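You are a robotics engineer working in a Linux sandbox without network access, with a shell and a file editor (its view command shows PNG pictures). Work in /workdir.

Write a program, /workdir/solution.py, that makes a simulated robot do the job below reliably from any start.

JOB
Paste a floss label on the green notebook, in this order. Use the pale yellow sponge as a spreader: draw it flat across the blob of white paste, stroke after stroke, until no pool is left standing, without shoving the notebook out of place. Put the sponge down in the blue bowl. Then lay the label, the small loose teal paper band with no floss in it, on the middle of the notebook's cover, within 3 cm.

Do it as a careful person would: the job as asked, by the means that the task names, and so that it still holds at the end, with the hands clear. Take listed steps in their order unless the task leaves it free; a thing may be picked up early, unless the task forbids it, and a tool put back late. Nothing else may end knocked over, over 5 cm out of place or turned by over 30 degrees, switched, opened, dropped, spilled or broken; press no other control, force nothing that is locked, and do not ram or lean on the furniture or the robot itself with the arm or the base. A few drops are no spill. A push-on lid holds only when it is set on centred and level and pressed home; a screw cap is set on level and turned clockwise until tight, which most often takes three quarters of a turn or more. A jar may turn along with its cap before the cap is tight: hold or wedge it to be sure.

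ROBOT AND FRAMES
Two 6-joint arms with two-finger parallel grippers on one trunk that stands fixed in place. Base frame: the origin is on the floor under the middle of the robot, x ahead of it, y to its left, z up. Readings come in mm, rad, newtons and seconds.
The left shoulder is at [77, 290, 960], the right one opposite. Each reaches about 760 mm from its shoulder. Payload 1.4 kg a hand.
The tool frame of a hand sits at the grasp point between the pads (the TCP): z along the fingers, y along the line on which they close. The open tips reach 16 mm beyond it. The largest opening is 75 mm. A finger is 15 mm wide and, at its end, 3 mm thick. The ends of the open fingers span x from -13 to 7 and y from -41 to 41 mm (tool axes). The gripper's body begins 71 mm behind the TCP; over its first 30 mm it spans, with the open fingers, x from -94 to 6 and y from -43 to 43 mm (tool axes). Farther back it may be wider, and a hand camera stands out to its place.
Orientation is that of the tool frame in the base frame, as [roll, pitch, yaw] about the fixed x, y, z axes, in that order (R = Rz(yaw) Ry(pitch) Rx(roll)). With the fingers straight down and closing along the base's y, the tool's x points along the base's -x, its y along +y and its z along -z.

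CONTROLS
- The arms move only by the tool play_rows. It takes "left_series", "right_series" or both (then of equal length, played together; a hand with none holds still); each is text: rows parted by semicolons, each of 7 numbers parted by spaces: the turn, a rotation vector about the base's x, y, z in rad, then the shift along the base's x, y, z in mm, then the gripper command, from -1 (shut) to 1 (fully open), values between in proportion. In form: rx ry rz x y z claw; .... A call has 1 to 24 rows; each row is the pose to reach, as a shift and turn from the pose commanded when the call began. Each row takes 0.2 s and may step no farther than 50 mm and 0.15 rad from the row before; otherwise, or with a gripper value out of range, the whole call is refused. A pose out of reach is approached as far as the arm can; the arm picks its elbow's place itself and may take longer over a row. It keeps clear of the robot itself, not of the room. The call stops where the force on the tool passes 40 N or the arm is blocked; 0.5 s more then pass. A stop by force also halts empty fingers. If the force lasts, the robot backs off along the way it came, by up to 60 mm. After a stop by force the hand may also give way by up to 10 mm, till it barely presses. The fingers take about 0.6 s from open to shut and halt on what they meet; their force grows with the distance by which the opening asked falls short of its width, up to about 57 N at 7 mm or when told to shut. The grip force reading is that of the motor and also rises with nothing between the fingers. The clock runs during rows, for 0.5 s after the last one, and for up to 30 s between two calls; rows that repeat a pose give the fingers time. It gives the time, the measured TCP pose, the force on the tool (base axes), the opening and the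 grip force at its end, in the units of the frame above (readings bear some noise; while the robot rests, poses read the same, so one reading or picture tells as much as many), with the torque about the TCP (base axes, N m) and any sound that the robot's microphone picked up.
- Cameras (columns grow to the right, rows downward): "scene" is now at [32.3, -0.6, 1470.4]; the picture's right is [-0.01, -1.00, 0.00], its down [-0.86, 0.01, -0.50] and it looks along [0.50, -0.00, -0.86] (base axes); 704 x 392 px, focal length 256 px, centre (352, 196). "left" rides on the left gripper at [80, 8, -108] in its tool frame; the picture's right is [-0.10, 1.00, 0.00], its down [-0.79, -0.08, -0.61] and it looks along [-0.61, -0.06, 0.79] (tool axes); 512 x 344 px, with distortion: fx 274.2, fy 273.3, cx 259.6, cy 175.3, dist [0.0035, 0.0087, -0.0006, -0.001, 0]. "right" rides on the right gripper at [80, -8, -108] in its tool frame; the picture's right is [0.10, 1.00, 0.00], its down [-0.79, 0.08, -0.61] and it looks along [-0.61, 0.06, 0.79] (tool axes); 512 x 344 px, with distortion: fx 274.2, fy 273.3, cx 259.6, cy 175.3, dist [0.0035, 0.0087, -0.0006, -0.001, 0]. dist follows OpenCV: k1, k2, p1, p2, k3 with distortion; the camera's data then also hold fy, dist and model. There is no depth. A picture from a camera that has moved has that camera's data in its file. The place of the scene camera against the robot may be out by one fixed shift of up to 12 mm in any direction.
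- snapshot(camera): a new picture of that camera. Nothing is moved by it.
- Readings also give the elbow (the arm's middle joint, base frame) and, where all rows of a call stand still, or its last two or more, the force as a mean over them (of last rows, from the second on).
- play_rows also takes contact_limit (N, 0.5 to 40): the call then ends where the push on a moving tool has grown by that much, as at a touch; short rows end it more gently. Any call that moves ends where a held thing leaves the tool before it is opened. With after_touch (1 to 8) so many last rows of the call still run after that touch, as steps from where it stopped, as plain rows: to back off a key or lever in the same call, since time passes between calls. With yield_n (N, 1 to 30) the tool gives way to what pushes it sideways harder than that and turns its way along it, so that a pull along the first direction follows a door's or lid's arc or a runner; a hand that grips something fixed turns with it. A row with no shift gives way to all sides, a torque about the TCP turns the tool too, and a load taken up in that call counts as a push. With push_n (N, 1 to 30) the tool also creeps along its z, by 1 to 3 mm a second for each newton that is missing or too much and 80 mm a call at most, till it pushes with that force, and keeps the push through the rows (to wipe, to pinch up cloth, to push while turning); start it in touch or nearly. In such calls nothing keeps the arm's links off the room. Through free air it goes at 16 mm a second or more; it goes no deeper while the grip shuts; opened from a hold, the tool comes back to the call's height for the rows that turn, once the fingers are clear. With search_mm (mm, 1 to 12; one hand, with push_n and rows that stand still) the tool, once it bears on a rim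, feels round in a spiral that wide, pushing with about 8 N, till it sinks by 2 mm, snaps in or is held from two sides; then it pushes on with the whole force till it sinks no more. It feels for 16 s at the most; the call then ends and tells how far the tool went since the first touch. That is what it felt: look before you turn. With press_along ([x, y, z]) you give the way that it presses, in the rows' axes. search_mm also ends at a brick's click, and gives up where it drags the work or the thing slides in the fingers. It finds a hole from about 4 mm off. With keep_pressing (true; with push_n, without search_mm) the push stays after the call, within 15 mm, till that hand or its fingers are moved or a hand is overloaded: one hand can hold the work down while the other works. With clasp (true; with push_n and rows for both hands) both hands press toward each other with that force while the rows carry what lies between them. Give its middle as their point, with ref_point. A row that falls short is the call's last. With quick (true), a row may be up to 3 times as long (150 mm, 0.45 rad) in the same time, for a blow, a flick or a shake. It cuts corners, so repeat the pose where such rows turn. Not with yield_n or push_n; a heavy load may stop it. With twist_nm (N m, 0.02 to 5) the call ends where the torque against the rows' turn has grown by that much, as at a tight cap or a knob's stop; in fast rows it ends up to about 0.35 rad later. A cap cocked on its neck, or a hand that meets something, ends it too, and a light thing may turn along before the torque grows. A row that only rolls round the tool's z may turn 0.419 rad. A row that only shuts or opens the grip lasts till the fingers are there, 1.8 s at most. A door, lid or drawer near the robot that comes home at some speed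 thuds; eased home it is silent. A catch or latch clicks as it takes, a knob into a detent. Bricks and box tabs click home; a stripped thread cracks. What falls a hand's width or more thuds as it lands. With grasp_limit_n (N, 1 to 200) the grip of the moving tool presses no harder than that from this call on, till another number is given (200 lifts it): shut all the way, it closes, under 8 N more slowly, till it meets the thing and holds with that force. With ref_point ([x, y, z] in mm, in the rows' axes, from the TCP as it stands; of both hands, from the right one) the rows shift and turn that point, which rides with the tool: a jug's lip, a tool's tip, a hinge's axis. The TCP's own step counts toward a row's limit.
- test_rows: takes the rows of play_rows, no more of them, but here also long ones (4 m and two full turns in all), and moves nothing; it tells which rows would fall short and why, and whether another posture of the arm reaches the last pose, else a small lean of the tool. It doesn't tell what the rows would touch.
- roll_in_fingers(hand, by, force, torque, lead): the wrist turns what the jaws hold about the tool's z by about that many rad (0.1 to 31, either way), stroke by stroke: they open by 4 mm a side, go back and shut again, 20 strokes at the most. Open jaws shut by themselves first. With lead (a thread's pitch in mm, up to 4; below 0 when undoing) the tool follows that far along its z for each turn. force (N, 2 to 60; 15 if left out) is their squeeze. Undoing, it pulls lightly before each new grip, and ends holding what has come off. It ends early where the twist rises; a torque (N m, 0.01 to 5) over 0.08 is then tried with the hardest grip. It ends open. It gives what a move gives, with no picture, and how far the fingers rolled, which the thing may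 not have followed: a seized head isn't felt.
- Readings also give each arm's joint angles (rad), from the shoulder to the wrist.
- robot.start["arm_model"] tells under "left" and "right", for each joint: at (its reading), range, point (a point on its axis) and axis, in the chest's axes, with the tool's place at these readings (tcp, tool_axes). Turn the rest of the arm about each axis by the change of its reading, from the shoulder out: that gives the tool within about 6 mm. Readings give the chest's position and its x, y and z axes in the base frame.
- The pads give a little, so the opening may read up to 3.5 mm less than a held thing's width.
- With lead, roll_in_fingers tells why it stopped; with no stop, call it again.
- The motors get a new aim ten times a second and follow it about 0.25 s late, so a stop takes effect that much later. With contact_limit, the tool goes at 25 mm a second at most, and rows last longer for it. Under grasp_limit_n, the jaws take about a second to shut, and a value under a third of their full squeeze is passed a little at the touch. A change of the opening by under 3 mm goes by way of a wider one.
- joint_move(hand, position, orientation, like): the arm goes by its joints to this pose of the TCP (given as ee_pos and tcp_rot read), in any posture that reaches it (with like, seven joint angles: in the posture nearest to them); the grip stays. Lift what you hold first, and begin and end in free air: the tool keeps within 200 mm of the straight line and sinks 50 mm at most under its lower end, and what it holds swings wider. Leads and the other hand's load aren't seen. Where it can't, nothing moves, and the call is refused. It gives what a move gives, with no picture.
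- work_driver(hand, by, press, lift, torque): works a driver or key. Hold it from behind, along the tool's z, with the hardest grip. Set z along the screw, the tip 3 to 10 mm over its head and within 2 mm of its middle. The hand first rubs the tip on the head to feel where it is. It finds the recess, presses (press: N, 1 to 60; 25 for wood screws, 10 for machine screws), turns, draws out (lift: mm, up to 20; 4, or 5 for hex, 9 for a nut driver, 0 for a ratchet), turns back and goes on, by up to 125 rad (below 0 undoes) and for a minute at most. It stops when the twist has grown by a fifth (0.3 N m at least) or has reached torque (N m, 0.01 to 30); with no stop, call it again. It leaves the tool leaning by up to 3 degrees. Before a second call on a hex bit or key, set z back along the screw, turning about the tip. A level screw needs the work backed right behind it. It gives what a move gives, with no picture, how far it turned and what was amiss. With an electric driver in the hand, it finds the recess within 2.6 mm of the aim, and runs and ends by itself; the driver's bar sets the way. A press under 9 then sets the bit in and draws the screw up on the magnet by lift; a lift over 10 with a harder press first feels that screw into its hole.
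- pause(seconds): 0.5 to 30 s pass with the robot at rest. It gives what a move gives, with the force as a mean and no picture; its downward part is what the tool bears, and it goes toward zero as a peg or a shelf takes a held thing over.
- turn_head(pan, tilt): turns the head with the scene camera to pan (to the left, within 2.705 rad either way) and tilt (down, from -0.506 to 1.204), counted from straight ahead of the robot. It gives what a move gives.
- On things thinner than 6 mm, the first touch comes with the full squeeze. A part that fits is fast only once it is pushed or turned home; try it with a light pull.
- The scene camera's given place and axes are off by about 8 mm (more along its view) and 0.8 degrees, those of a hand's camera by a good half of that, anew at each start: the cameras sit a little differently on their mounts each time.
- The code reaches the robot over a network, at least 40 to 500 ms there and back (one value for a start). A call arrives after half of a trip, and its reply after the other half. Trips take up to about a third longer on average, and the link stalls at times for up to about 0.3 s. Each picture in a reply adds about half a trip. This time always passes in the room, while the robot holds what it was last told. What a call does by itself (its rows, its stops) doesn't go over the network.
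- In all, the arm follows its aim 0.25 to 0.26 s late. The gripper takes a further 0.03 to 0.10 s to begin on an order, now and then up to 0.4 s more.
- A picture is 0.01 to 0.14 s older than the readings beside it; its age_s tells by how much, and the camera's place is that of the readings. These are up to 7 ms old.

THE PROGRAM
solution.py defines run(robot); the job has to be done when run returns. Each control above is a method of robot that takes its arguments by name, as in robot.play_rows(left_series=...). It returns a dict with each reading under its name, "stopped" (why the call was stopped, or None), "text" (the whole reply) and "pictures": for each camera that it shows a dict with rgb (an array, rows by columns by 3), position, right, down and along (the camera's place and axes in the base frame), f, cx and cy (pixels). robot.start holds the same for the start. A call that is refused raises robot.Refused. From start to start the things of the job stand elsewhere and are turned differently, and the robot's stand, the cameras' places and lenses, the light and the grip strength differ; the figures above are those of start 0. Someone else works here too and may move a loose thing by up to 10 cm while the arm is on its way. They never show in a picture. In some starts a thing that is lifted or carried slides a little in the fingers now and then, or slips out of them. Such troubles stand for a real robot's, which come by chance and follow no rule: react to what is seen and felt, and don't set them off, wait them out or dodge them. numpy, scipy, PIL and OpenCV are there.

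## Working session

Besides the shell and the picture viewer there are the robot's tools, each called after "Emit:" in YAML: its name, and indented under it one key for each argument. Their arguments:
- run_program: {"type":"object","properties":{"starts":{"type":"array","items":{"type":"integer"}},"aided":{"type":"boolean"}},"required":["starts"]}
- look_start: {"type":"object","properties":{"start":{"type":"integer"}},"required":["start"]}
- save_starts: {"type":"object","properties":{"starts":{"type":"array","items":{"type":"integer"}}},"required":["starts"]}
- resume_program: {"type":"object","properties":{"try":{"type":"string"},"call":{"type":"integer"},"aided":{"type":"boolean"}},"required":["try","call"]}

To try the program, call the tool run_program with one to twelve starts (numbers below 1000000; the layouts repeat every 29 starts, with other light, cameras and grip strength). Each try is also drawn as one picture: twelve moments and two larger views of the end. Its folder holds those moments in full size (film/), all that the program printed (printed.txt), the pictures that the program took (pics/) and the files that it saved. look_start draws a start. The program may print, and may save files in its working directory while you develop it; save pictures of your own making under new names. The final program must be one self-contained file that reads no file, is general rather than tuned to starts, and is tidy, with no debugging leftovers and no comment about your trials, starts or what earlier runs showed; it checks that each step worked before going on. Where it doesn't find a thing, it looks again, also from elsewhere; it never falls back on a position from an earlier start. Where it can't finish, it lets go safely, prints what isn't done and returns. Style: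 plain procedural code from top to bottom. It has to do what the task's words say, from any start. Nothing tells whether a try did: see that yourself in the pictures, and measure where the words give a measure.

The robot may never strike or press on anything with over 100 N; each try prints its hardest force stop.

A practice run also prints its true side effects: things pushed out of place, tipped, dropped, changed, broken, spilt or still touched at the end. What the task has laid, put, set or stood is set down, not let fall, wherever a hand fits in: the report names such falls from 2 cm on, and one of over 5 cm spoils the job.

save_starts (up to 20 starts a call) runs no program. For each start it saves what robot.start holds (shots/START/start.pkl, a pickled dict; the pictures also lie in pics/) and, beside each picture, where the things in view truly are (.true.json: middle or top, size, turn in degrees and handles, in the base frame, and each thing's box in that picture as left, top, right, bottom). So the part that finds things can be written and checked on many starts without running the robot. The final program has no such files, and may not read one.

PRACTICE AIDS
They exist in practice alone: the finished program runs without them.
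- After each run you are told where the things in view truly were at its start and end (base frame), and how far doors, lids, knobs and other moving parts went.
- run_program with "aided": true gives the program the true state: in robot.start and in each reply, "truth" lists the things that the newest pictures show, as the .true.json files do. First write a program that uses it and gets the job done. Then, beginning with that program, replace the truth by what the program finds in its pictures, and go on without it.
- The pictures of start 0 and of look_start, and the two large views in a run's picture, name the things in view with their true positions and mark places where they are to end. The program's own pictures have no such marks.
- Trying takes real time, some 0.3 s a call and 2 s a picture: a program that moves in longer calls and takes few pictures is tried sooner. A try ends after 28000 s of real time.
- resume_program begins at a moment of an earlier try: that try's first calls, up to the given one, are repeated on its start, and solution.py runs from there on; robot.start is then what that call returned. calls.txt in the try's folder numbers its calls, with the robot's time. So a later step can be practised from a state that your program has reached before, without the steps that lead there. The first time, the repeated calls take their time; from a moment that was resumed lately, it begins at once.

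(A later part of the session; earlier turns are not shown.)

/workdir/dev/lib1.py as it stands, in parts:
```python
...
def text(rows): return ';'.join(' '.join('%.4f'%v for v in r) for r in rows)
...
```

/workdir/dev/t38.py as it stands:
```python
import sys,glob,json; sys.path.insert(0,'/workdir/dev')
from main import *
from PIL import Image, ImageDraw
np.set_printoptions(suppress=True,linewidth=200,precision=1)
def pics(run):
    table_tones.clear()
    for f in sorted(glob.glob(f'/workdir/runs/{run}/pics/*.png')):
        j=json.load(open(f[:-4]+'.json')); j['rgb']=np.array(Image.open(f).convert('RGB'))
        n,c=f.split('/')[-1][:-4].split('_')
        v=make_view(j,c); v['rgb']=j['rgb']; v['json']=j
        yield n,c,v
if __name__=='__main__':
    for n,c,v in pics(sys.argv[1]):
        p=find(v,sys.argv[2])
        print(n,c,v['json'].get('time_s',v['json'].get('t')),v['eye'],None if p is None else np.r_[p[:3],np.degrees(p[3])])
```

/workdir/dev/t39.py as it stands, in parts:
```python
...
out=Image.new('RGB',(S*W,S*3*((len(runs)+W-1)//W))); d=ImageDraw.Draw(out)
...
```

View /workdir/pics/h.png

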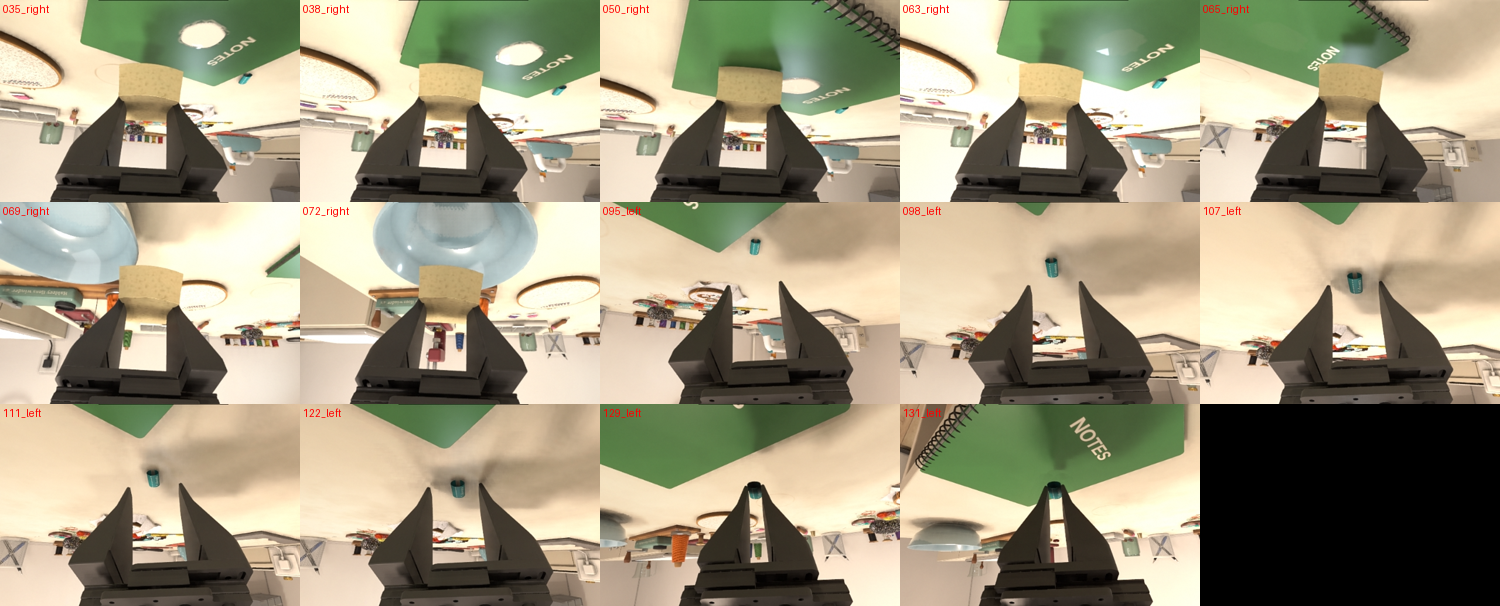

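```bash
cd /workdir/dev; python t39.py '028*' '030*'; cp ../pics/h.png ../pics/h2.png; cd ..; python - <<'E'
from PIL import Image, ImageDraw
import glob
fs=[f for f in sorted(glob.glob('/workdir/runs/030_start238/pics/*_left.png')) if int(f.split('/')[-1][:3])>126]
W=4; out=Image.new('RGB',(320*W,215*((len(fs)+W-1)//W))); d=ImageDraw.Draw(out)
for k,f in enumerate(fs): out.paste(Image.open(f).convert('RGB').resize((320,215)),(320*(k%W),215*(k//W))); d.text((320*(k%W)+3,215*(k//W)+3),f.split('/')[-1][:-4],fill=(255,0,0))
out.save('/workdir/pics/h.png')
E
```

```text
(no output)
```

View /workdir/pics/h2.png

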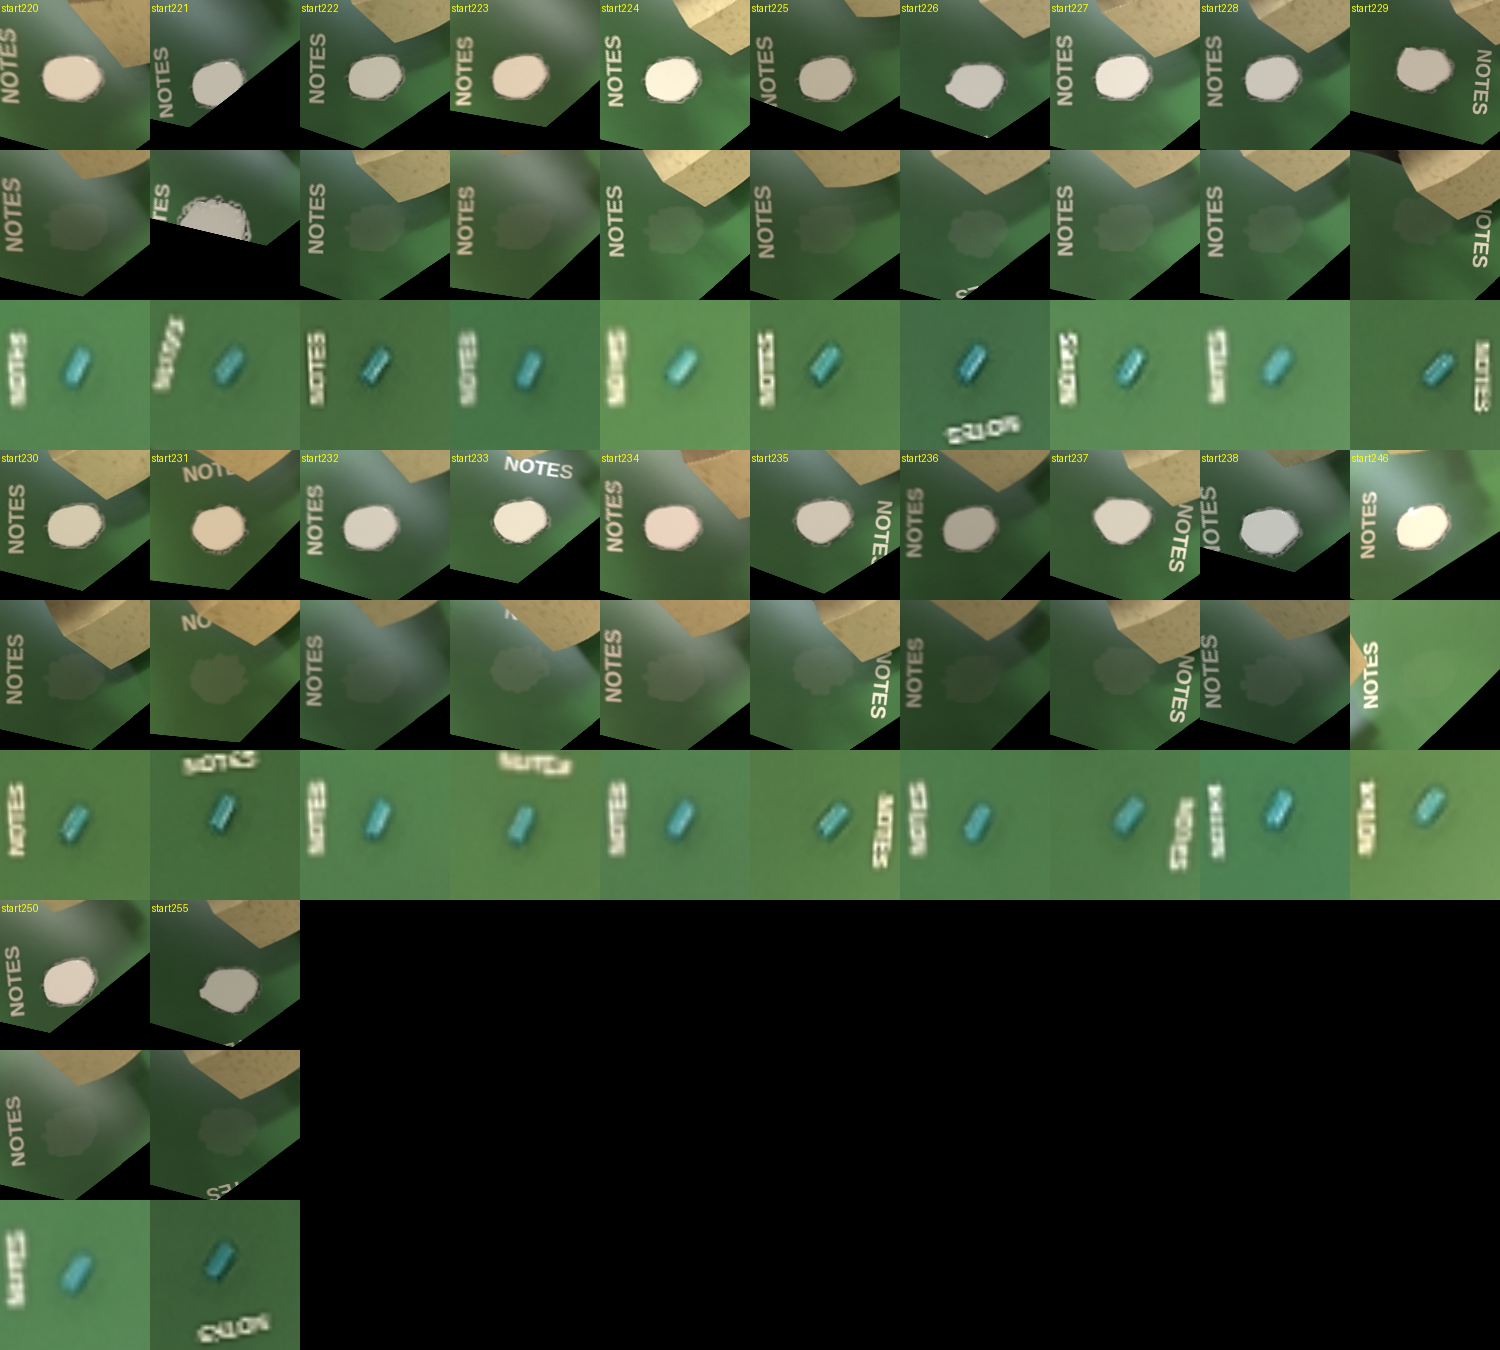

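View /workdir/pics/h.png

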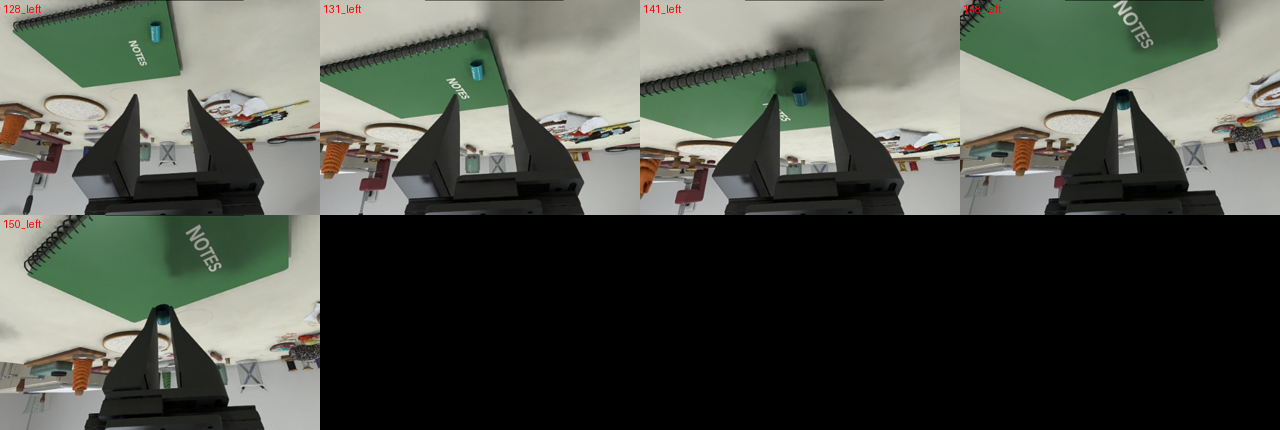

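Emit:
run_program:
  starts: [239,240,241,242,243,244,245,247,248]

```text
start 239: the program ran to its end; ended at 144 s after 108 calls; force stops 0; side effects: none; picture: runs/031_start239/film.png
truly, at the start (base frame, mm): dabbing sponge middle [414.0, -132.0, 774.0]; water bowl top [467.0, -386.0, 765.0], turned 32.0 degrees; empty skein band middle [406.0, 193.0, 763.0], turned 41.0 degrees; pattern notebook middle [440.0, 50.0, 766.0], turned 0.0 degrees; water bowl middle [467.0, -386.0, 788.0], turned 32.0 degrees; floss cone middle [615.0, -320.0, 824.0], turned -90.0 degrees; practice hoop middle [640.0, -148.0, 765.0], turned -70.0 degrees; winder chuck middle [615.0, -430.0, 806.0], turned to 0.0 degrees (shut 0.0, open 360.0); winder crank middle [584.0, -530.0, 823.0], turned to 0.0 degrees (shut 0.0, open 360.0); empty spool middle [715.0, -350.0, 780.0], turned -90.0 degrees
truly, at the end (base frame, mm): dabbing sponge middle [474.0, -383.0, 780.0]; water bowl top [467.0, -386.0, 765.0], turned 32.0 degrees; empty skein band middle [442.0, 47.0, 776.0], turned -53.0 degrees; pattern notebook middle [440.0, 50.0, 766.0], turned 0.0 degrees; water bowl middle [467.0, -386.0, 788.0], turned 32.0 degrees; winder crank middle [584.0, -530.0, 823.0], turned to 0.0 degrees (shut 0.0, open 360.0); winder chuck middle [615.0, -430.0, 806.0], turned to 0.0 degrees (shut 0.0, open 360.0); floss cone middle [615.0, -320.0, 824.0], turned -90.0 degrees
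truly, parts that move: winder chuck turns from 0 (shut) to 360 (open) degrees: 0 at the start, 0 to 0 on the way, 0 at the end; winder crank turns from 0 (shut) to 360 (open) degrees: 0 at the start, 0 to 0 on the way, 0 at the end; practice hoop screw turns from -360 (shut) to 0 (open) degrees: 0 at the start, 0 to 0 on the way, 0 at the end; hoop thumb screw turns from -360 (shut) to 360 (open) degrees: -0 at the start, -0 to -0 on the way, -0 at the end
Done: the label lies 4 mm from the middle of the cover.

start 240: the program ran to its end; ended at 200 s after 129 calls; force stops 0; side effects: none; picture: runs/031_start240/film.png
truly, at the start (base frame, mm): dabbing sponge middle [382.0, -104.0, 774.0]; water bowl top [362.0, -363.0, 765.0], turned -52.0 degrees; empty skein band middle [304.0, 411.0, 763.0], turned 60.0 degrees; pattern notebook middle [440.0, 50.0, 766.0], turned 0.0 degrees; water bowl middle [362.0, -363.0, 788.0], turned -52.0 degrees; practice hoop middle [640.0, -148.0, 765.0], turned -70.0 degrees; floss cone middle [615.0, -320.0, 824.0], turned -90.0 degrees
truly, at the end (base frame, mm): dabbing sponge middle [367.0, -367.0, 779.0]; water bowl top [362.0, -363.0, 765.0], turned -52.0 degrees; empty skein band middle [439.0, 42.0, 776.0], turned -57.0 degrees; pattern notebook middle [440.0, 49.0, 766.0], turned 0.0 degrees; water bowl middle [362.0, -363.0, 788.0], turned -52.0 degrees; winder crank middle [584.0, -530.0, 823.0], turned to 0.0 degrees (shut 0.0, open 360.0); winder chuck middle [615.0, -430.0, 806.0], turned to 0.0 degrees (shut 0.0, open 360.0); floss cone middle [615.0, -320.0, 824.0], turned -90.0 degrees
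truly, parts that move: winder chuck turns from 0 (shut) to 360 (open) degrees: 0 at the start, 0 to 0 on the way, 0 at the end; winder crank turns from 0 (shut) to 360 (open) degrees: 0 at the start, 0 to 0 on the way, 0 at the end; practice hoop screw turns from -360 (shut) to 0 (open) degrees: 0 at the start, 0 to 0 on the way, 0 at the end; hoop thumb screw turns from -360 (shut) to 360 (open) degrees: -0 at the start, -0 to -0 on the way, -0 at the end
Trying to lay the label on the cover: the label slipped out of the fingers
Done: the label lies 8 mm from the middle of the cover.

start 241: the program ran to its end; ended at 254 s after 163 calls; force stops 0; side effects: none; picture: runs/031_start241/film.png
truly, at the start (base frame, mm): dabbing sponge middle [367.0, -119.0, 774.0]; water bowl top [428.0, -388.0, 765.0], turned 7.0 degrees; empty skein band middle [465.0, 315.0, 763.0], turned 10.0 degrees; pattern notebook middle [490.0, 50.0, 766.0], turned 0.0 degrees; water bowl middle [428.0, -388.0, 788.0], turned 7.0 degrees
truly, at the end (base frame, mm): dabbing sponge middle [434.0, -390.0, 779.0]; water bowl top [428.0, -388.0, 765.0], turned 7.0 degrees; empty skein band middle [494.0, 49.0, 776.0], turned -13.0 degrees; pattern notebook middle [490.0, 50.0, 766.0], turned 0.0 degrees; water bowl middle [428.0, -388.0, 788.0], turned 7.0 degrees; winder crank middle [634.0, -530.0, 823.0], turned to 0.0 degrees (shut 0.0, open 360.0)
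truly, parts that move: winder crank turns from 0 (shut) to 360 (open) degrees: 0 at the start, 0 to 0 on the way, 0 at the end; winder chuck turns from 0 (shut) to 360 (open) degrees: 0 at the start, 0 to 0 on the way, 0 at the end; practice hoop screw turns from -360 (shut) to 0 (open) degrees: 0 at the start, 0 to 0 on the way, 0 at the end; hoop thumb screw turns from -360 (shut) to 360 (open) degrees: -0 at the start, -0 to -0 on the way, -0 at the end
Trying to lay the label on the cover: the label slipped out of the fingers
Done: the label lies 4 mm from the middle of the cover.

start 242: the program ran to its end; ended at 151 s after 109 calls; force stops 0; side effects: none; picture: runs/031_start242/film.png
truly, at the start (base frame, mm): dabbing sponge middle [351.0, -219.0, 774.0]; water bowl top [354.0, -407.0, 765.0], turned 153.0 degrees; empty skein band middle [504.0, 179.0, 763.0], turned -95.0 degrees; pattern notebook middle [440.0, 0.0, 766.0], turned 0.0 degrees; water bowl middle [354.0, -407.0, 788.0], turned 153.0 degrees; practice hoop middle [640.0, -198.0, 765.0], turned -70.0 degrees; floss cone middle [615.0, -370.0, 824.0], turned -90.0 degrees
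truly, at the end (base frame, mm): dabbing sponge middle [355.0, -413.0, 779.0]; water bowl top [354.0, -407.0, 765.0], turned 153.0 degrees; empty skein band middle [442.0, -2.0, 776.0], turned -56.0 degrees; pattern notebook middle [440.0, 0.0, 766.0], turned 0.0 degrees; water bowl middle [354.0, -407.0, 788.0], turned 153.0 degrees; winder crank middle [584.0, -580.0, 823.0], turned to 0.0 degrees (shut 0.0, open 360.0); winder chuck middle [615.0, -480.0, 806.0], turned to 0.0 degrees (shut 0.0, open 360.0); floss cone middle [615.0, -370.0, 824.0], turned -90.0 degrees
truly, parts that move: winder crank turns from 0 (shut) to 360 (open) degrees: 0 at the start, 0 to 0 on the way, 0 at the end; winder chuck turns from 0 (shut) to 360 (open) degrees: 0 at the start, 0 to 0 on the way, 0 at the end; practice hoop screw turns from -360 (shut) to 0 (open) degrees: 0 at the start, 0 to 0 on the way, 0 at the end
Done: the label lies 4 mm from the middle of the cover.

start 243: the program ran to its end; ended at 191 s after 127 calls; force stops 0; side effects: none; picture: runs/031_start243/film.png
truly, at the start (base frame, mm): dabbing sponge middle [317.0, -200.0, 774.0]; water bowl top [407.0, -394.0, 765.0], turned 141.0 degrees; empty skein band middle [299.0, 224.0, 763.0], turned -141.0 degrees; pattern notebook middle [440.0, 50.0, 766.0], turned 0.0 degrees; water bowl middle [407.0, -394.0, 788.0], turned 141.0 degrees; floss cone middle [615.0, -320.0, 824.0], turned -90.0 degrees; practice hoop middle [640.0, -148.0, 765.0], turned -70.0 degrees; winder chuck middle [615.0, -430.0, 806.0], turned to 0.0 degrees (shut 0.0, open 360.0); winder crank middle [584.0, -530.0, 823.0], turned to 0.0 degrees (shut 0.0, open 360.0)
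truly, at the end (base frame, mm): dabbing sponge middle [410.0, -396.0, 779.0]; water bowl top [407.0, -394.0, 765.0], turned 141.0 degrees; empty skein band middle [449.0, 49.0, 776.0], turned 163.0 degrees; pattern notebook middle [440.0, 50.0, 766.0], turned 0.0 degrees; water bowl middle [407.0, -394.0, 788.0], turned 141.0 degrees; winder crank middle [584.0, -530.0, 823.0], turned to 0.0 degrees (shut 0.0, open 360.0); winder chuck middle [615.0, -430.0, 806.0], turned to 0.0 degrees (shut 0.0, open 360.0); floss cone middle [615.0, -320.0, 824.0], turned -90.0 degrees
truly, parts that move: winder chuck turns from 0 (shut) to 360 (open) degrees: 0 at the start, 0 to 0 on the way, 0 at the end; winder crank turns from 0 (shut) to 360 (open) degrees: 0 at the start, 0 to 0 on the way, 0 at the end; hoop thumb screw turns from -360 (shut) to 360 (open) degrees: -0 at the start, -0 to -0 on the way, -0 at the end
Done: the label lies 10 mm from the middle of the cover.

start 244: the program ran to its end; ended at 236 s after 134 calls; force stops 0; side effects: none; picture: runs/031_start244/film.png
truly, at the start (base frame, mm): dabbing sponge middle [371.0, -125.0, 774.0]; water bowl top [430.0, -363.0, 765.0], turned 97.0 degrees; empty skein band middle [491.0, 397.0, 763.0], turned -82.0 degrees; pattern notebook middle [440.0, 50.0, 766.0], turned 0.0 degrees; water bowl middle [430.0, -363.0, 788.0], turned 97.0 degrees; floss cone middle [615.0, -320.0, 824.0], turned -90.0 degrees; practice hoop middle [640.0, -148.0, 765.0], turned -70.0 degrees
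truly, at the end (base frame, mm): dabbing sponge middle [439.0, -364.0, 780.0]; water bowl top [430.0, -363.0, 765.0], turned 97.0 degrees; empty skein band middle [443.0, 48.0, 776.0], turned -16.0 degrees; pattern notebook middle [440.0, 49.0, 766.0], turned 0.0 degrees; water bowl middle [430.0, -363.0, 788.0], turned 97.0 degrees; winder crank middle [584.0, -530.0, 823.0], turned to 0.0 degrees (shut 0.0, open 360.0); winder chuck middle [615.0, -430.0, 806.0], turned to 0.0 degrees (shut 0.0, open 360.0); floss cone middle [615.0, -320.0, 824.0], turned -90.0 degrees
truly, parts that move: winder crank turns from 0 (shut) to 360 (open) degrees: 0 at the start, 0 to 0 on the way, 0 at the end; winder chuck turns from 0 (shut) to 360 (open) degrees: 0 at the start, 0 to 0 on the way, 0 at the end; practice hoop screw turns from -360 (shut) to 0 (open) degrees: 0 at the start, 0 to 0 on the way, 0 at the end; hoop thumb screw turns from -360 (shut) to 360 (open) degrees: -0 at the start, -0 to -0 on the way, -0 at the end
Trying to lay the label on the cover: the label slipped out of the fingers
Done: the label lies 4 mm from the middle of the cover.

start 245: the program ran to its end; ended at 138 s after 101 calls; force stops 0; side effects: none; picture: runs/031_start245/film.png
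truly, at the start (base frame, mm): dabbing sponge middle [329.0, -161.0, 774.0]; water bowl top [390.0, -331.0, 765.0], turned -50.0 degrees; empty skein band middle [466.0, 430.0, 763.0], turned -168.0 degrees; pattern notebook middle [440.0, 50.0, 766.0], turned 0.0 degrees; water bowl middle [390.0, -331.0, 788.0], turned -50.0 degrees; winder crank middle [584.0, -530.0, 823.0], turned to 0.0 degrees (shut 0.0, open 360.0); winder chuck middle [615.0, -430.0, 806.0], turned to 0.0 degrees (shut 0.0, open 360.0); floss cone middle [615.0, -320.0, 824.0], turned -90.0 degrees
truly, at the end (base frame, mm): dabbing sponge middle [394.0, -333.0, 779.0]; water bowl top [390.0, -331.0, 765.0], turned -50.0 degrees; empty skein band middle [440.0, 48.0, 776.0], turned 126.0 degrees; pattern notebook middle [440.0, 50.0, 766.0], turned 0.0 degrees; water bowl middle [390.0, -331.0, 788.0], turned -50.0 degrees; winder crank middle [584.0, -530.0, 823.0], turned to 0.0 degrees (shut 0.0, open 360.0); winder chuck middle [615.0, -430.0, 806.0], turned to 0.0 degrees (shut 0.0, open 360.0); floss cone middle [615.0, -320.0, 824.0], turned -90.0 degrees
truly, parts that move: winder crank turns from 0 (shut) to 360 (open) degrees: 0 at the start, 0 to 0 on the way, 0 at the end; winder chuck turns from 0 (shut) to 360 (open) degrees: 0 at the start, 0 to 0 on the way, 0 at the end; hoop thumb screw turns from -360 (shut) to 360 (open) degrees: -0 at the start, -0 to -0 on the way, -0 at the end
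Done: the label lies 2 mm from the middle of the cover.

start 247: the program ran to its end; ended at 151 s after 103 calls; force stops 0; side effects: none; picture: runs/031_start247/film.png
truly, at the start (base frame, mm): dabbing sponge middle [417.0, -79.0, 774.0]; water bowl top [408.0, -316.0, 765.0], turned -116.0 degrees; empty skein band middle [336.0, 266.0, 763.0], turned -44.0 degrees; pattern notebook middle [440.0, 100.0, 766.0], turned 0.0 degrees; water bowl middle [408.0, -316.0, 788.0], turned -116.0 degrees; floss cone middle [615.0, -270.0, 824.0], turned -90.0 degrees; practice hoop middle [640.0, -98.0, 765.0], turned -70.0 degrees; winder chuck middle [615.0, -380.0, 806.0], turned to 0.0 degrees (shut 0.0, open 360.0)
truly, at the end (base frame, mm): dabbing sponge middle [415.0, -318.0, 779.0]; water bowl top [408.0, -316.0, 765.0], turned -116.0 degrees; empty skein band middle [442.0, 98.0, 776.0], turned -47.0 degrees; pattern notebook middle [440.0, 100.0, 766.0], turned 0.0 degrees; water bowl middle [408.0, -316.0, 788.0], turned -116.0 degrees; winder crank middle [584.0, -480.0, 823.0], turned to 0.0 degrees (shut 0.0, open 360.0); winder chuck middle [615.0, -380.0, 806.0], turned to 0.0 degrees (shut 0.0, open 360.0)
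truly, parts that move: winder chuck turns from 0 (shut) to 360 (open) degrees: 0 at the start, 0 to 0 on the way, 0 at the end; winder crank turns from 0 (shut) to 360 (open) degrees: 0 at the start, 0 to 0 on the way, 0 at the end
Done: the label lies 2 mm from the middle of the cover.

start 248: the program ran to its end; ended at 170 s after 114 calls; force stops 0; side effects: none; picture: runs/031_start248/film.png
truly, at the start (base frame, mm): dabbing sponge middle [474.0, -236.0, 774.0]; water bowl top [569.0, -396.0, 765.0], turned 138.0 degrees; empty skein band middle [416.0, 324.0, 763.0], turned 95.0 degrees; pattern notebook middle [540.0, 50.0, 766.0], turned 0.0 degrees; water bowl middle [569.0, -396.0, 788.0], turned 138.0 degrees
truly, at the end (base frame, mm): dabbing sponge middle [575.0, -397.0, 779.0]; water bowl top [569.0, -396.0, 765.0], turned 138.0 degrees; empty skein band middle [547.0, 45.0, 776.0], turned 131.0 degrees; pattern notebook middle [540.0, 50.0, 766.0], turned 0.0 degrees; water bowl middle [569.0, -396.0, 788.0], turned 138.0 degrees
truly, parts that move: winder chuck turns from 0 (shut) to 360 (open) degrees: 0 at the start, 0 to 0 on the way, 0 at the end; winder crank turns from 0 (shut) to 360 (open) degrees: 0 at the start, 0 to 0 on the way, 0 at the end
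Done: the label lies 10 mm from the middle of the cover.
```

Emit:
run_program:
  starts: [249,251,252,253,254,256,257,258]

```text
start 249: the program ran to its end; ended at 200 s after 145 calls; force stops 0; side effects: none; picture: runs/032_start249/film.png
truly, at the start (base frame, mm): dabbing sponge middle [423.0, -129.0, 774.0]; water bowl top [511.0, -332.0, 765.0], turned 74.0 degrees; empty skein band middle [395.0, 211.0, 763.0], turned -19.0 degrees; pattern notebook middle [540.0, 50.0, 766.0], turned 0.0 degrees; water bowl middle [511.0, -332.0, 788.0], turned 74.0 degrees; floss cone middle [715.0, -320.0, 824.0], turned -90.0 degrees
truly, at the end (base frame, mm): dabbing sponge middle [518.0, -330.0, 780.0]; water bowl top [511.0, -332.0, 765.0], turned 74.0 degrees; empty skein band middle [543.0, 50.0, 776.0], turned -6.0 degrees; pattern notebook middle [540.0, 50.0, 766.0], turned 0.0 degrees; water bowl middle [511.0, -332.0, 788.0], turned 74.0 degrees
truly, parts that move: winder chuck turns from 0 (shut) to 360 (open) degrees: 0 at the start, 0 to 0 on the way, 0 at the end; practice hoop screw turns from -360 (shut) to 0 (open) degrees: 0 at the start, 0 to 0 on the way, 0 at the end; winder crank turns from 0 (shut) to 360 (open) degrees: 0 at the start, 0 to 0 on the way, 0 at the end
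Done: the label lies 4 mm from the middle of the cover.

start 251: the program ran to its end; ended at 135 s after 101 calls; force stops 0; side effects: none; picture: runs/032_start251/film.png
truly, at the start (base frame, mm): dabbing sponge middle [408.0, -193.0, 774.0]; water bowl top [473.0, -337.0, 765.0], turned -4.0 degrees; empty skein band middle [554.0, 237.0, 763.0], turned -4.0 degrees; pattern notebook middle [490.0, 0.0, 766.0], turned 0.0 degrees; water bowl middle [473.0, -337.0, 788.0], turned -4.0 degrees
truly, at the end (base frame, mm): dabbing sponge middle [478.0, -334.0, 779.0]; water bowl top [473.0, -337.0, 765.0], turned -4.0 degrees; empty skein band middle [492.0, 0.0, 776.0], turned -55.0 degrees; pattern notebook middle [490.0, 0.0, 766.0], turned 0.0 degrees; water bowl middle [473.0, -337.0, 788.0], turned -4.0 degrees; winder crank middle [634.0, -580.0, 823.0], turned to 0.0 degrees (shut 0.0, open 360.0)
truly, parts that move: winder crank turns from 0 (shut) to 360 (open) degrees: 0 at the start, 0 to 0 on the way, 0 at the end; winder chuck turns from 0 (shut) to 360 (open) degrees: 0 at the start, 0 to 0 on the way, 0 at the end; practice hoop screw turns from -360 (shut) to 0 (open) degrees: 0 at the start, 0 to 0 on the way, 0 at the end; hoop thumb screw turns from -360 (shut) to 360 (open) degrees: -0 at the start, -0 to -0 on the way, -0 at the end
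Done: the label lies 2 mm from the middle of the cover.

start 252: the program ran to its end; ended at 178 s after 107 calls; force stops 0; side effects: none; picture: runs/032_start252/film.png
truly, at the start (base frame, mm): dabbing sponge middle [457.0, -75.0, 774.0]; water bowl top [484.0, -349.0, 765.0], turned 106.0 degrees; empty skein band middle [484.0, 304.0, 763.0], turned -102.0 degrees; pattern notebook middle [490.0, 100.0, 766.0], turned 0.0 degrees; water bowl middle [484.0, -349.0, 788.0], turned 106.0 degrees; floss cone middle [665.0, -270.0, 824.0], turned -90.0 degrees
truly, at the end (base frame, mm): dabbing sponge middle [486.0, -350.0, 779.0]; water bowl top [484.0, -349.0, 765.0], turned 106.0 degrees; empty skein band middle [492.0, 98.0, 776.0], turned -44.0 degrees; pattern notebook middle [490.0, 100.0, 766.0], turned 0.0 degrees; water bowl middle [484.0, -349.0, 788.0], turned 106.0 degrees; winder crank middle [634.0, -480.0, 823.0], turned to 0.0 degrees (shut 0.0, open 360.0)
truly, parts that move: winder crank turns from 0 (shut) to 360 (open) degrees: 0 at the start, 0 to 0 on the way, 0 at the end; winder chuck turns from 0 (shut) to 360 (open) degrees: 0 at the start, 0 to 0 on the way, 0 at the end; practice hoop screw turns from -360 (shut) to 0 (open) degrees: 0 at the start, 0 to 0 on the way, 0 at the end
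Done: the label lies 3 mm from the middle of the cover.

start 253: the program ran to its end; ended at 152 s after 104 calls; force stops 0; side effects: none; picture: runs/032_start253/film.png
truly, at the start (base frame, mm): dabbing sponge middle [319.0, -117.0, 774.0]; water bowl top [377.0, -316.0, 765.0], turned 146.0 degrees; empty skein band middle [432.0, 363.0, 763.0], turned -39.0 degrees; pattern notebook middle [440.0, 50.0, 766.0], turned 0.0 degrees; water bowl middle [377.0, -316.0, 788.0], turned 146.0 degrees; linen cloth middle [686.0, 284.0, 764.0]; tiger embroidery hoop middle [714.0, 251.0, 767.0], turned -90.0 degrees
truly, at the end (base frame, mm): dabbing sponge middle [385.0, -318.0, 780.0]; water bowl top [377.0, -316.0, 765.0], turned 146.0 degrees; empty skein band middle [444.0, 43.0, 776.0], turned -57.0 degrees; pattern notebook middle [440.0, 50.0, 766.0], turned 0.0 degrees; water bowl middle [377.0, -316.0, 788.0], turned 146.0 degrees; winder crank middle [584.0, -530.0, 823.0], turned to 0.0 degrees (shut 0.0, open 360.0); winder chuck middle [615.0, -430.0, 806.0], turned to 0.0 degrees (shut 0.0, open 360.0); floss cone middle [615.0, -320.0, 824.0], turned -90.0 degrees
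truly, parts that move: winder crank turns from 0 (shut) to 360 (open) degrees: 0 at the start, 0 to 0 on the way, 0 at the end; winder chuck turns from 0 (shut) to 360 (open) degrees: 0 at the start, 0 to 0 on the way, 0 at the end; hoop thumb screw turns from -360 (shut) to 360 (open) degrees: -0 at the start, -0 to -0 on the way, -0 at the end
Done: the label lies 8 mm from the middle of the cover.

start 254: the program ran to its end; ended at 196 s after 141 calls; force stops 0; side effects: none; picture: runs/032_start254/film.png
truly, at the start (base frame, mm): dabbing sponge middle [402.0, -234.0, 774.0]; water bowl top [451.0, -405.0, 765.0], turned -78.0 degrees; pattern notebook middle [490.0, 0.0, 766.0], turned 0.0 degrees; water bowl middle [451.0, -405.0, 788.0], turned -78.0 degrees; floss cone middle [665.0, -370.0, 824.0], turned -90.0 degrees; practice hoop middle [690.0, -198.0, 765.0], turned -70.0 degrees
truly, at the end (base frame, mm): dabbing sponge middle [458.0, -404.0, 780.0]; water bowl top [451.0, -405.0, 765.0], turned -78.0 degrees; empty skein band middle [493.0, 2.0, 776.0], turned 124.0 degrees; pattern notebook middle [490.0, 0.0, 766.0], turned 0.0 degrees; water bowl middle [451.0, -405.0, 788.0], turned -78.0 degrees; winder crank middle [634.0, -580.0, 823.0], turned to 0.0 degrees (shut 0.0, open 360.0)
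truly, parts that move: winder crank turns from 0 (shut) to 360 (open) degrees: 0 at the start, 0 to 0 on the way, 0 at the end; winder chuck turns from 0 (shut) to 360 (open) degrees: 0 at the start, 0 to 0 on the way, 0 at the end; practice hoop screw turns from -360 (shut) to 0 (open) degrees: 0 at the start, 0 to 0 on the way, 0 at the end; hoop thumb screw turns from -360 (shut) to 360 (open) degrees: -0 at the start, -0 to -0 on the way, -0 at the end
Trying to lay the label on the cover: the label slipped out of the fingers
Done: the label lies 5 mm from the middle of the cover.

start 256: the program ran to its end; ended at 155 s after 113 calls; force stops 0; side effects: none; picture: runs/032_start256/film.png
truly, at the start (base frame, mm): dabbing sponge middle [445.0, -170.0, 774.0]; water bowl top [547.0, -357.0, 765.0], turned 179.0 degrees; empty skein band middle [392.0, 236.0, 763.0], turned 33.0 degrees; pattern notebook middle [490.0, 50.0, 766.0], turned 0.0 degrees; water bowl middle [547.0, -357.0, 788.0], turned 179.0 degrees; winder crank middle [634.0, -530.0, 823.0], turned to 0.0 degrees (shut 0.0, open 360.0); winder chuck middle [665.0, -430.0, 806.0], turned to 0.0 degrees (shut 0.0, open 360.0)
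truly, at the end (base frame, mm): dabbing sponge middle [554.0, -356.0, 779.0]; water bowl top [547.0, -357.0, 765.0], turned 179.0 degrees; empty skein band middle [494.0, 43.0, 776.0], turned -11.0 degrees; pattern notebook middle [490.0, 50.0, 766.0], turned 0.0 degrees; water bowl middle [547.0, -357.0, 788.0], turned 179.0 degrees; winder crank middle [634.0, -530.0, 823.0], turned to 0.0 degrees (shut 0.0, open 360.0)
truly, parts that move: winder crank turns from 0 (shut) to 360 (open) degrees: 0 at the start, 0 to 0 on the way, 0 at the end; winder chuck turns from 0 (shut) to 360 (open) degrees: 0 at the start, 0 to 0 on the way, 0 at the end; practice hoop screw turns from -360 (shut) to 0 (open) degrees: 0 at the start, 0 to 0 on the way, 0 at the end; hoop thumb screw turns from -360 (shut) to 360 (open) degrees: -0 at the start, -0 to -0 on the way, -0 at the end
Done: the label lies 9 mm from the middle of the cover.

start 257: the program ran to its end; ended at 138 s after 100 calls; force stops 0; side effects: none; picture: runs/032_start257/film.png
truly, at the start (base frame, mm): dabbing sponge middle [411.0, -176.0, 774.0]; water bowl top [405.0, -345.0, 765.0], turned -166.0 degrees; empty skein band middle [427.0, 373.0, 763.0], turned -130.0 degrees; pattern notebook middle [440.0, 50.0, 766.0], turned 0.0 degrees; water bowl middle [405.0, -345.0, 788.0], turned -166.0 degrees; floss cone middle [615.0, -320.0, 824.0], turned -90.0 degrees; practice hoop middle [640.0, -148.0, 765.0], turned -70.0 degrees
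truly, at the end (base frame, mm): dabbing sponge middle [411.0, -346.0, 779.0]; water bowl top [405.0, -345.0, 765.0], turned -166.0 degrees; empty skein band middle [441.0, 48.0, 776.0], turned 125.0 degrees; pattern notebook middle [440.0, 49.0, 766.0], turned 0.0 degrees; water bowl middle [405.0, -345.0, 788.0], turned -166.0 degrees; winder crank middle [584.0, -530.0, 823.0], turned to 0.0 degrees (shut 0.0, open 360.0); winder chuck middle [615.0, -430.0, 806.0], turned to 0.0 degrees (shut 0.0, open 360.0); floss cone middle [615.0, -320.0, 824.0], turned -90.0 degrees
truly, parts that move: winder crank turns from 0 (shut) to 360 (open) degrees: 0 at the start, 0 to 0 on the way, 0 at the end; winder chuck turns from 0 (shut) to 360 (open) degrees: 0 at the start, 0 to 0 on the way, 0 at the end; practice hoop screw turns from -360 (shut) to 0 (open) degrees: 0 at the start, 0 to 0 on the way, 0 at the end; hoop thumb screw turns from -360 (shut) to 360 (open) degrees: -0 at the start, -0 to -0 on the way, -0 at the end
Done: the label lies 2 mm from the middle of the cover.

start 258: the program ran to its end; ended at 157 s after 115 calls; force stops 0; side effects: none; picture: runs/032_start258/film.png
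truly, at the start (base frame, mm): dabbing sponge middle [369.0, -154.0, 774.0]; water bowl top [342.0, -312.0, 765.0], turned -93.0 degrees; empty skein band middle [530.0, 310.0, 763.0], turned 106.0 degrees; pattern notebook middle [425.0, 42.0, 766.0], turned 180.0 degrees; water bowl middle [342.0, -312.0, 788.0], turned -93.0 degrees
truly, at the end (base frame, mm): dabbing sponge middle [348.0, -309.0, 779.0]; water bowl top [342.0, -312.0, 765.0], turned -93.0 degrees; empty skein band middle [421.0, 33.0, 776.0], turned 119.0 degrees; pattern notebook middle [425.0, 41.0, 766.0], turned 180.0 degrees; water bowl middle [342.0, -312.0, 788.0], turned -93.0 degrees; winder crank middle [584.0, -530.0, 823.0], turned to 0.0 degrees (shut 0.0, open 360.0); winder chuck middle [615.0, -430.0, 806.0], turned to 0.0 degrees (shut 0.0, open 360.0); floss cone middle [615.0, -320.0, 824.0], turned -90.0 degrees
truly, parts that move: winder crank turns from 0 (shut) to 360 (open) degrees: 0 at the start, 0 to 0 on the way, 0 at the end; winder chuck turns from 0 (shut) to 360 (open) degrees: 0 at the start, 0 to 0 on the way, 0 at the end; hoop thumb screw turns from -360 (shut) to 360 (open) degrees: -0 at the start, -0 to -0 on the way, -0 at the end
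Done: the label lies 10 mm from the middle of the cover.
```

```bash
cd /workdir/dev; python t39.py '031*' '032*'; cd ..; md5sum solution.py runs/032_start258/solution.py runs/030_start230/solution.py; grep -nE "open\(|truth|pickle|DEV|^import|^from|print\(" solution.py; grep -nE "#" solution.py | cut -c1-150; grep -c slipped runs/03[012]*/printed.txt | grep -v ':0'
```

```text
4c1a1f1e788bf667912fa2803fbfa44c  solution.py
4c1a1f1e788bf667912fa2803fbfa44c  runs/032_start258/solution.py
4c1a1f1e788bf667912fa2803fbfa44c  runs/030_start230/solution.py
7:import cv2
8:import numpy as np
9:from scipy import ndimage
10:from scipy.optimize import least_squares
11:from scipy.spatial.transform import Rotation
568:            print("While clearing the hands:", trouble)
704:                print(f"Trying to {name}: {trouble}")
707:            print("Not done:", "; ".join(name for name, _ in steps[index:]))
709:    print(f"Done: the label lies {apart(places['label'], places['notebook']):.0f} mm from the middle of the cover.")
44:# Geometry
70:# The arms
216:        push = level - aims[hand][2] - apart(spot, pivot(hand)) / 42  # the lag beyond what friction makes
222:# Seeing
295:        now.update(robot.pause(seconds=1.5))  # a nearly stretched arm sways for a moment
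337:    if kind == "notebook":  # paste, lettering and gleams eat into the cover's patch
465:# Picking up and setting down
519:        else:  # a finger stands on something, or the height was misjudged
529:    for least in (0.62, 0.25):  # a thing that tips up between the fingers is let go and taken anew
559:    for hand in HANDS * 2:  # the second round makes up for a move that fails in the first
571:# The job
614:        for aside in (-70, 70) if rounds else (-70,):  # a gleam on the cover shows from one side only
runs/030_start238/printed.txt:1
runs/030_start250/printed.txt:1
runs/030_start255/printed.txt:1
runs/031_start240/printed.txt:1
runs/031_start241/printed.txt:1
runs/031_start244/printed.txt:1
runs/032_start254/printed.txt:1
```

View /workdir/pics/h.png

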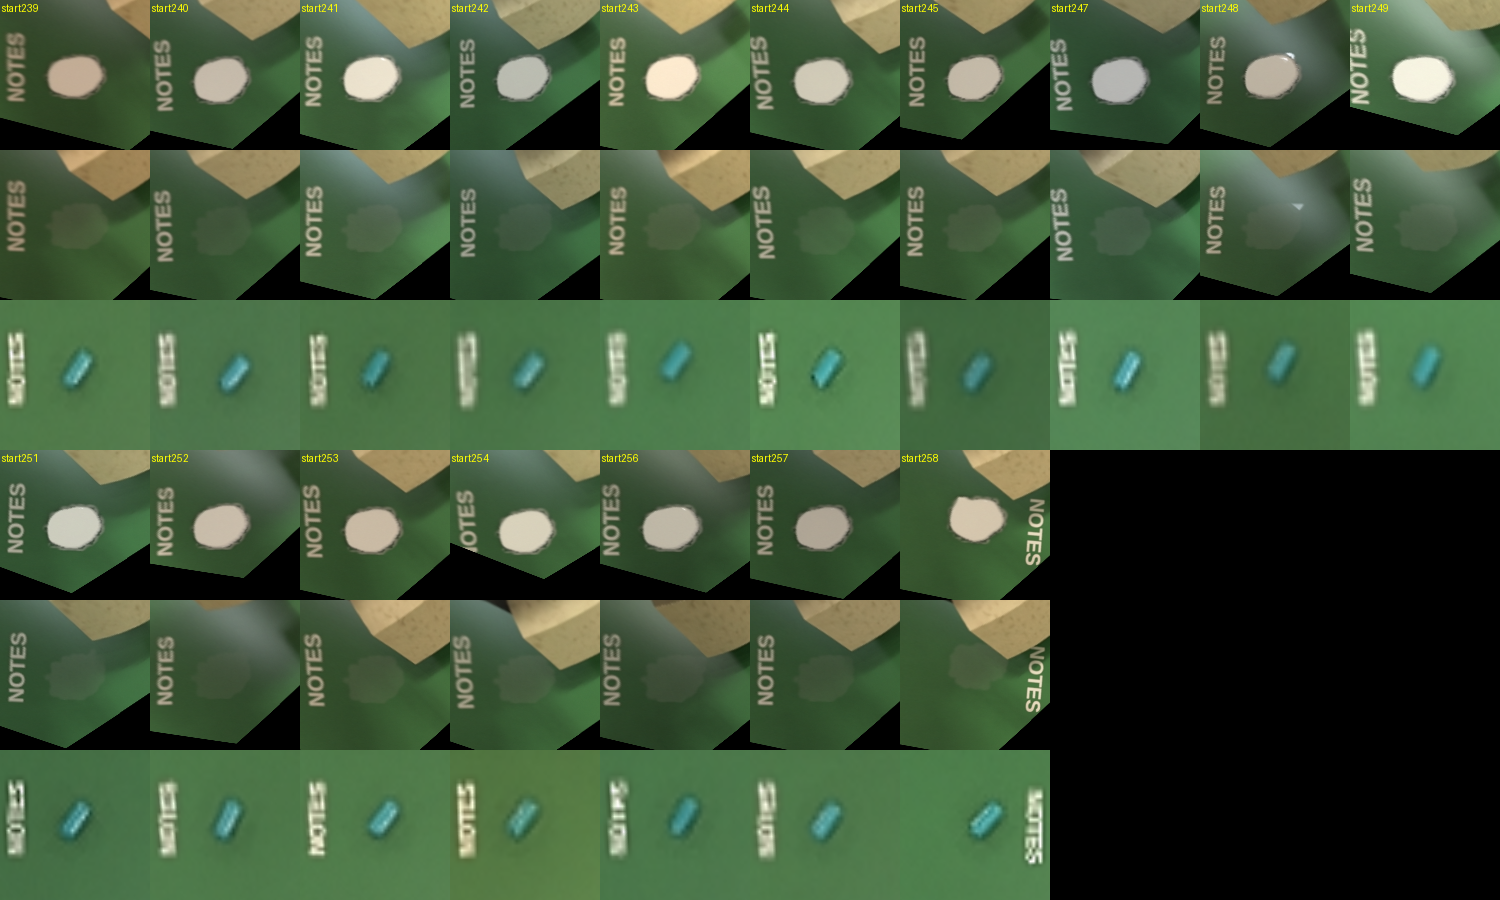

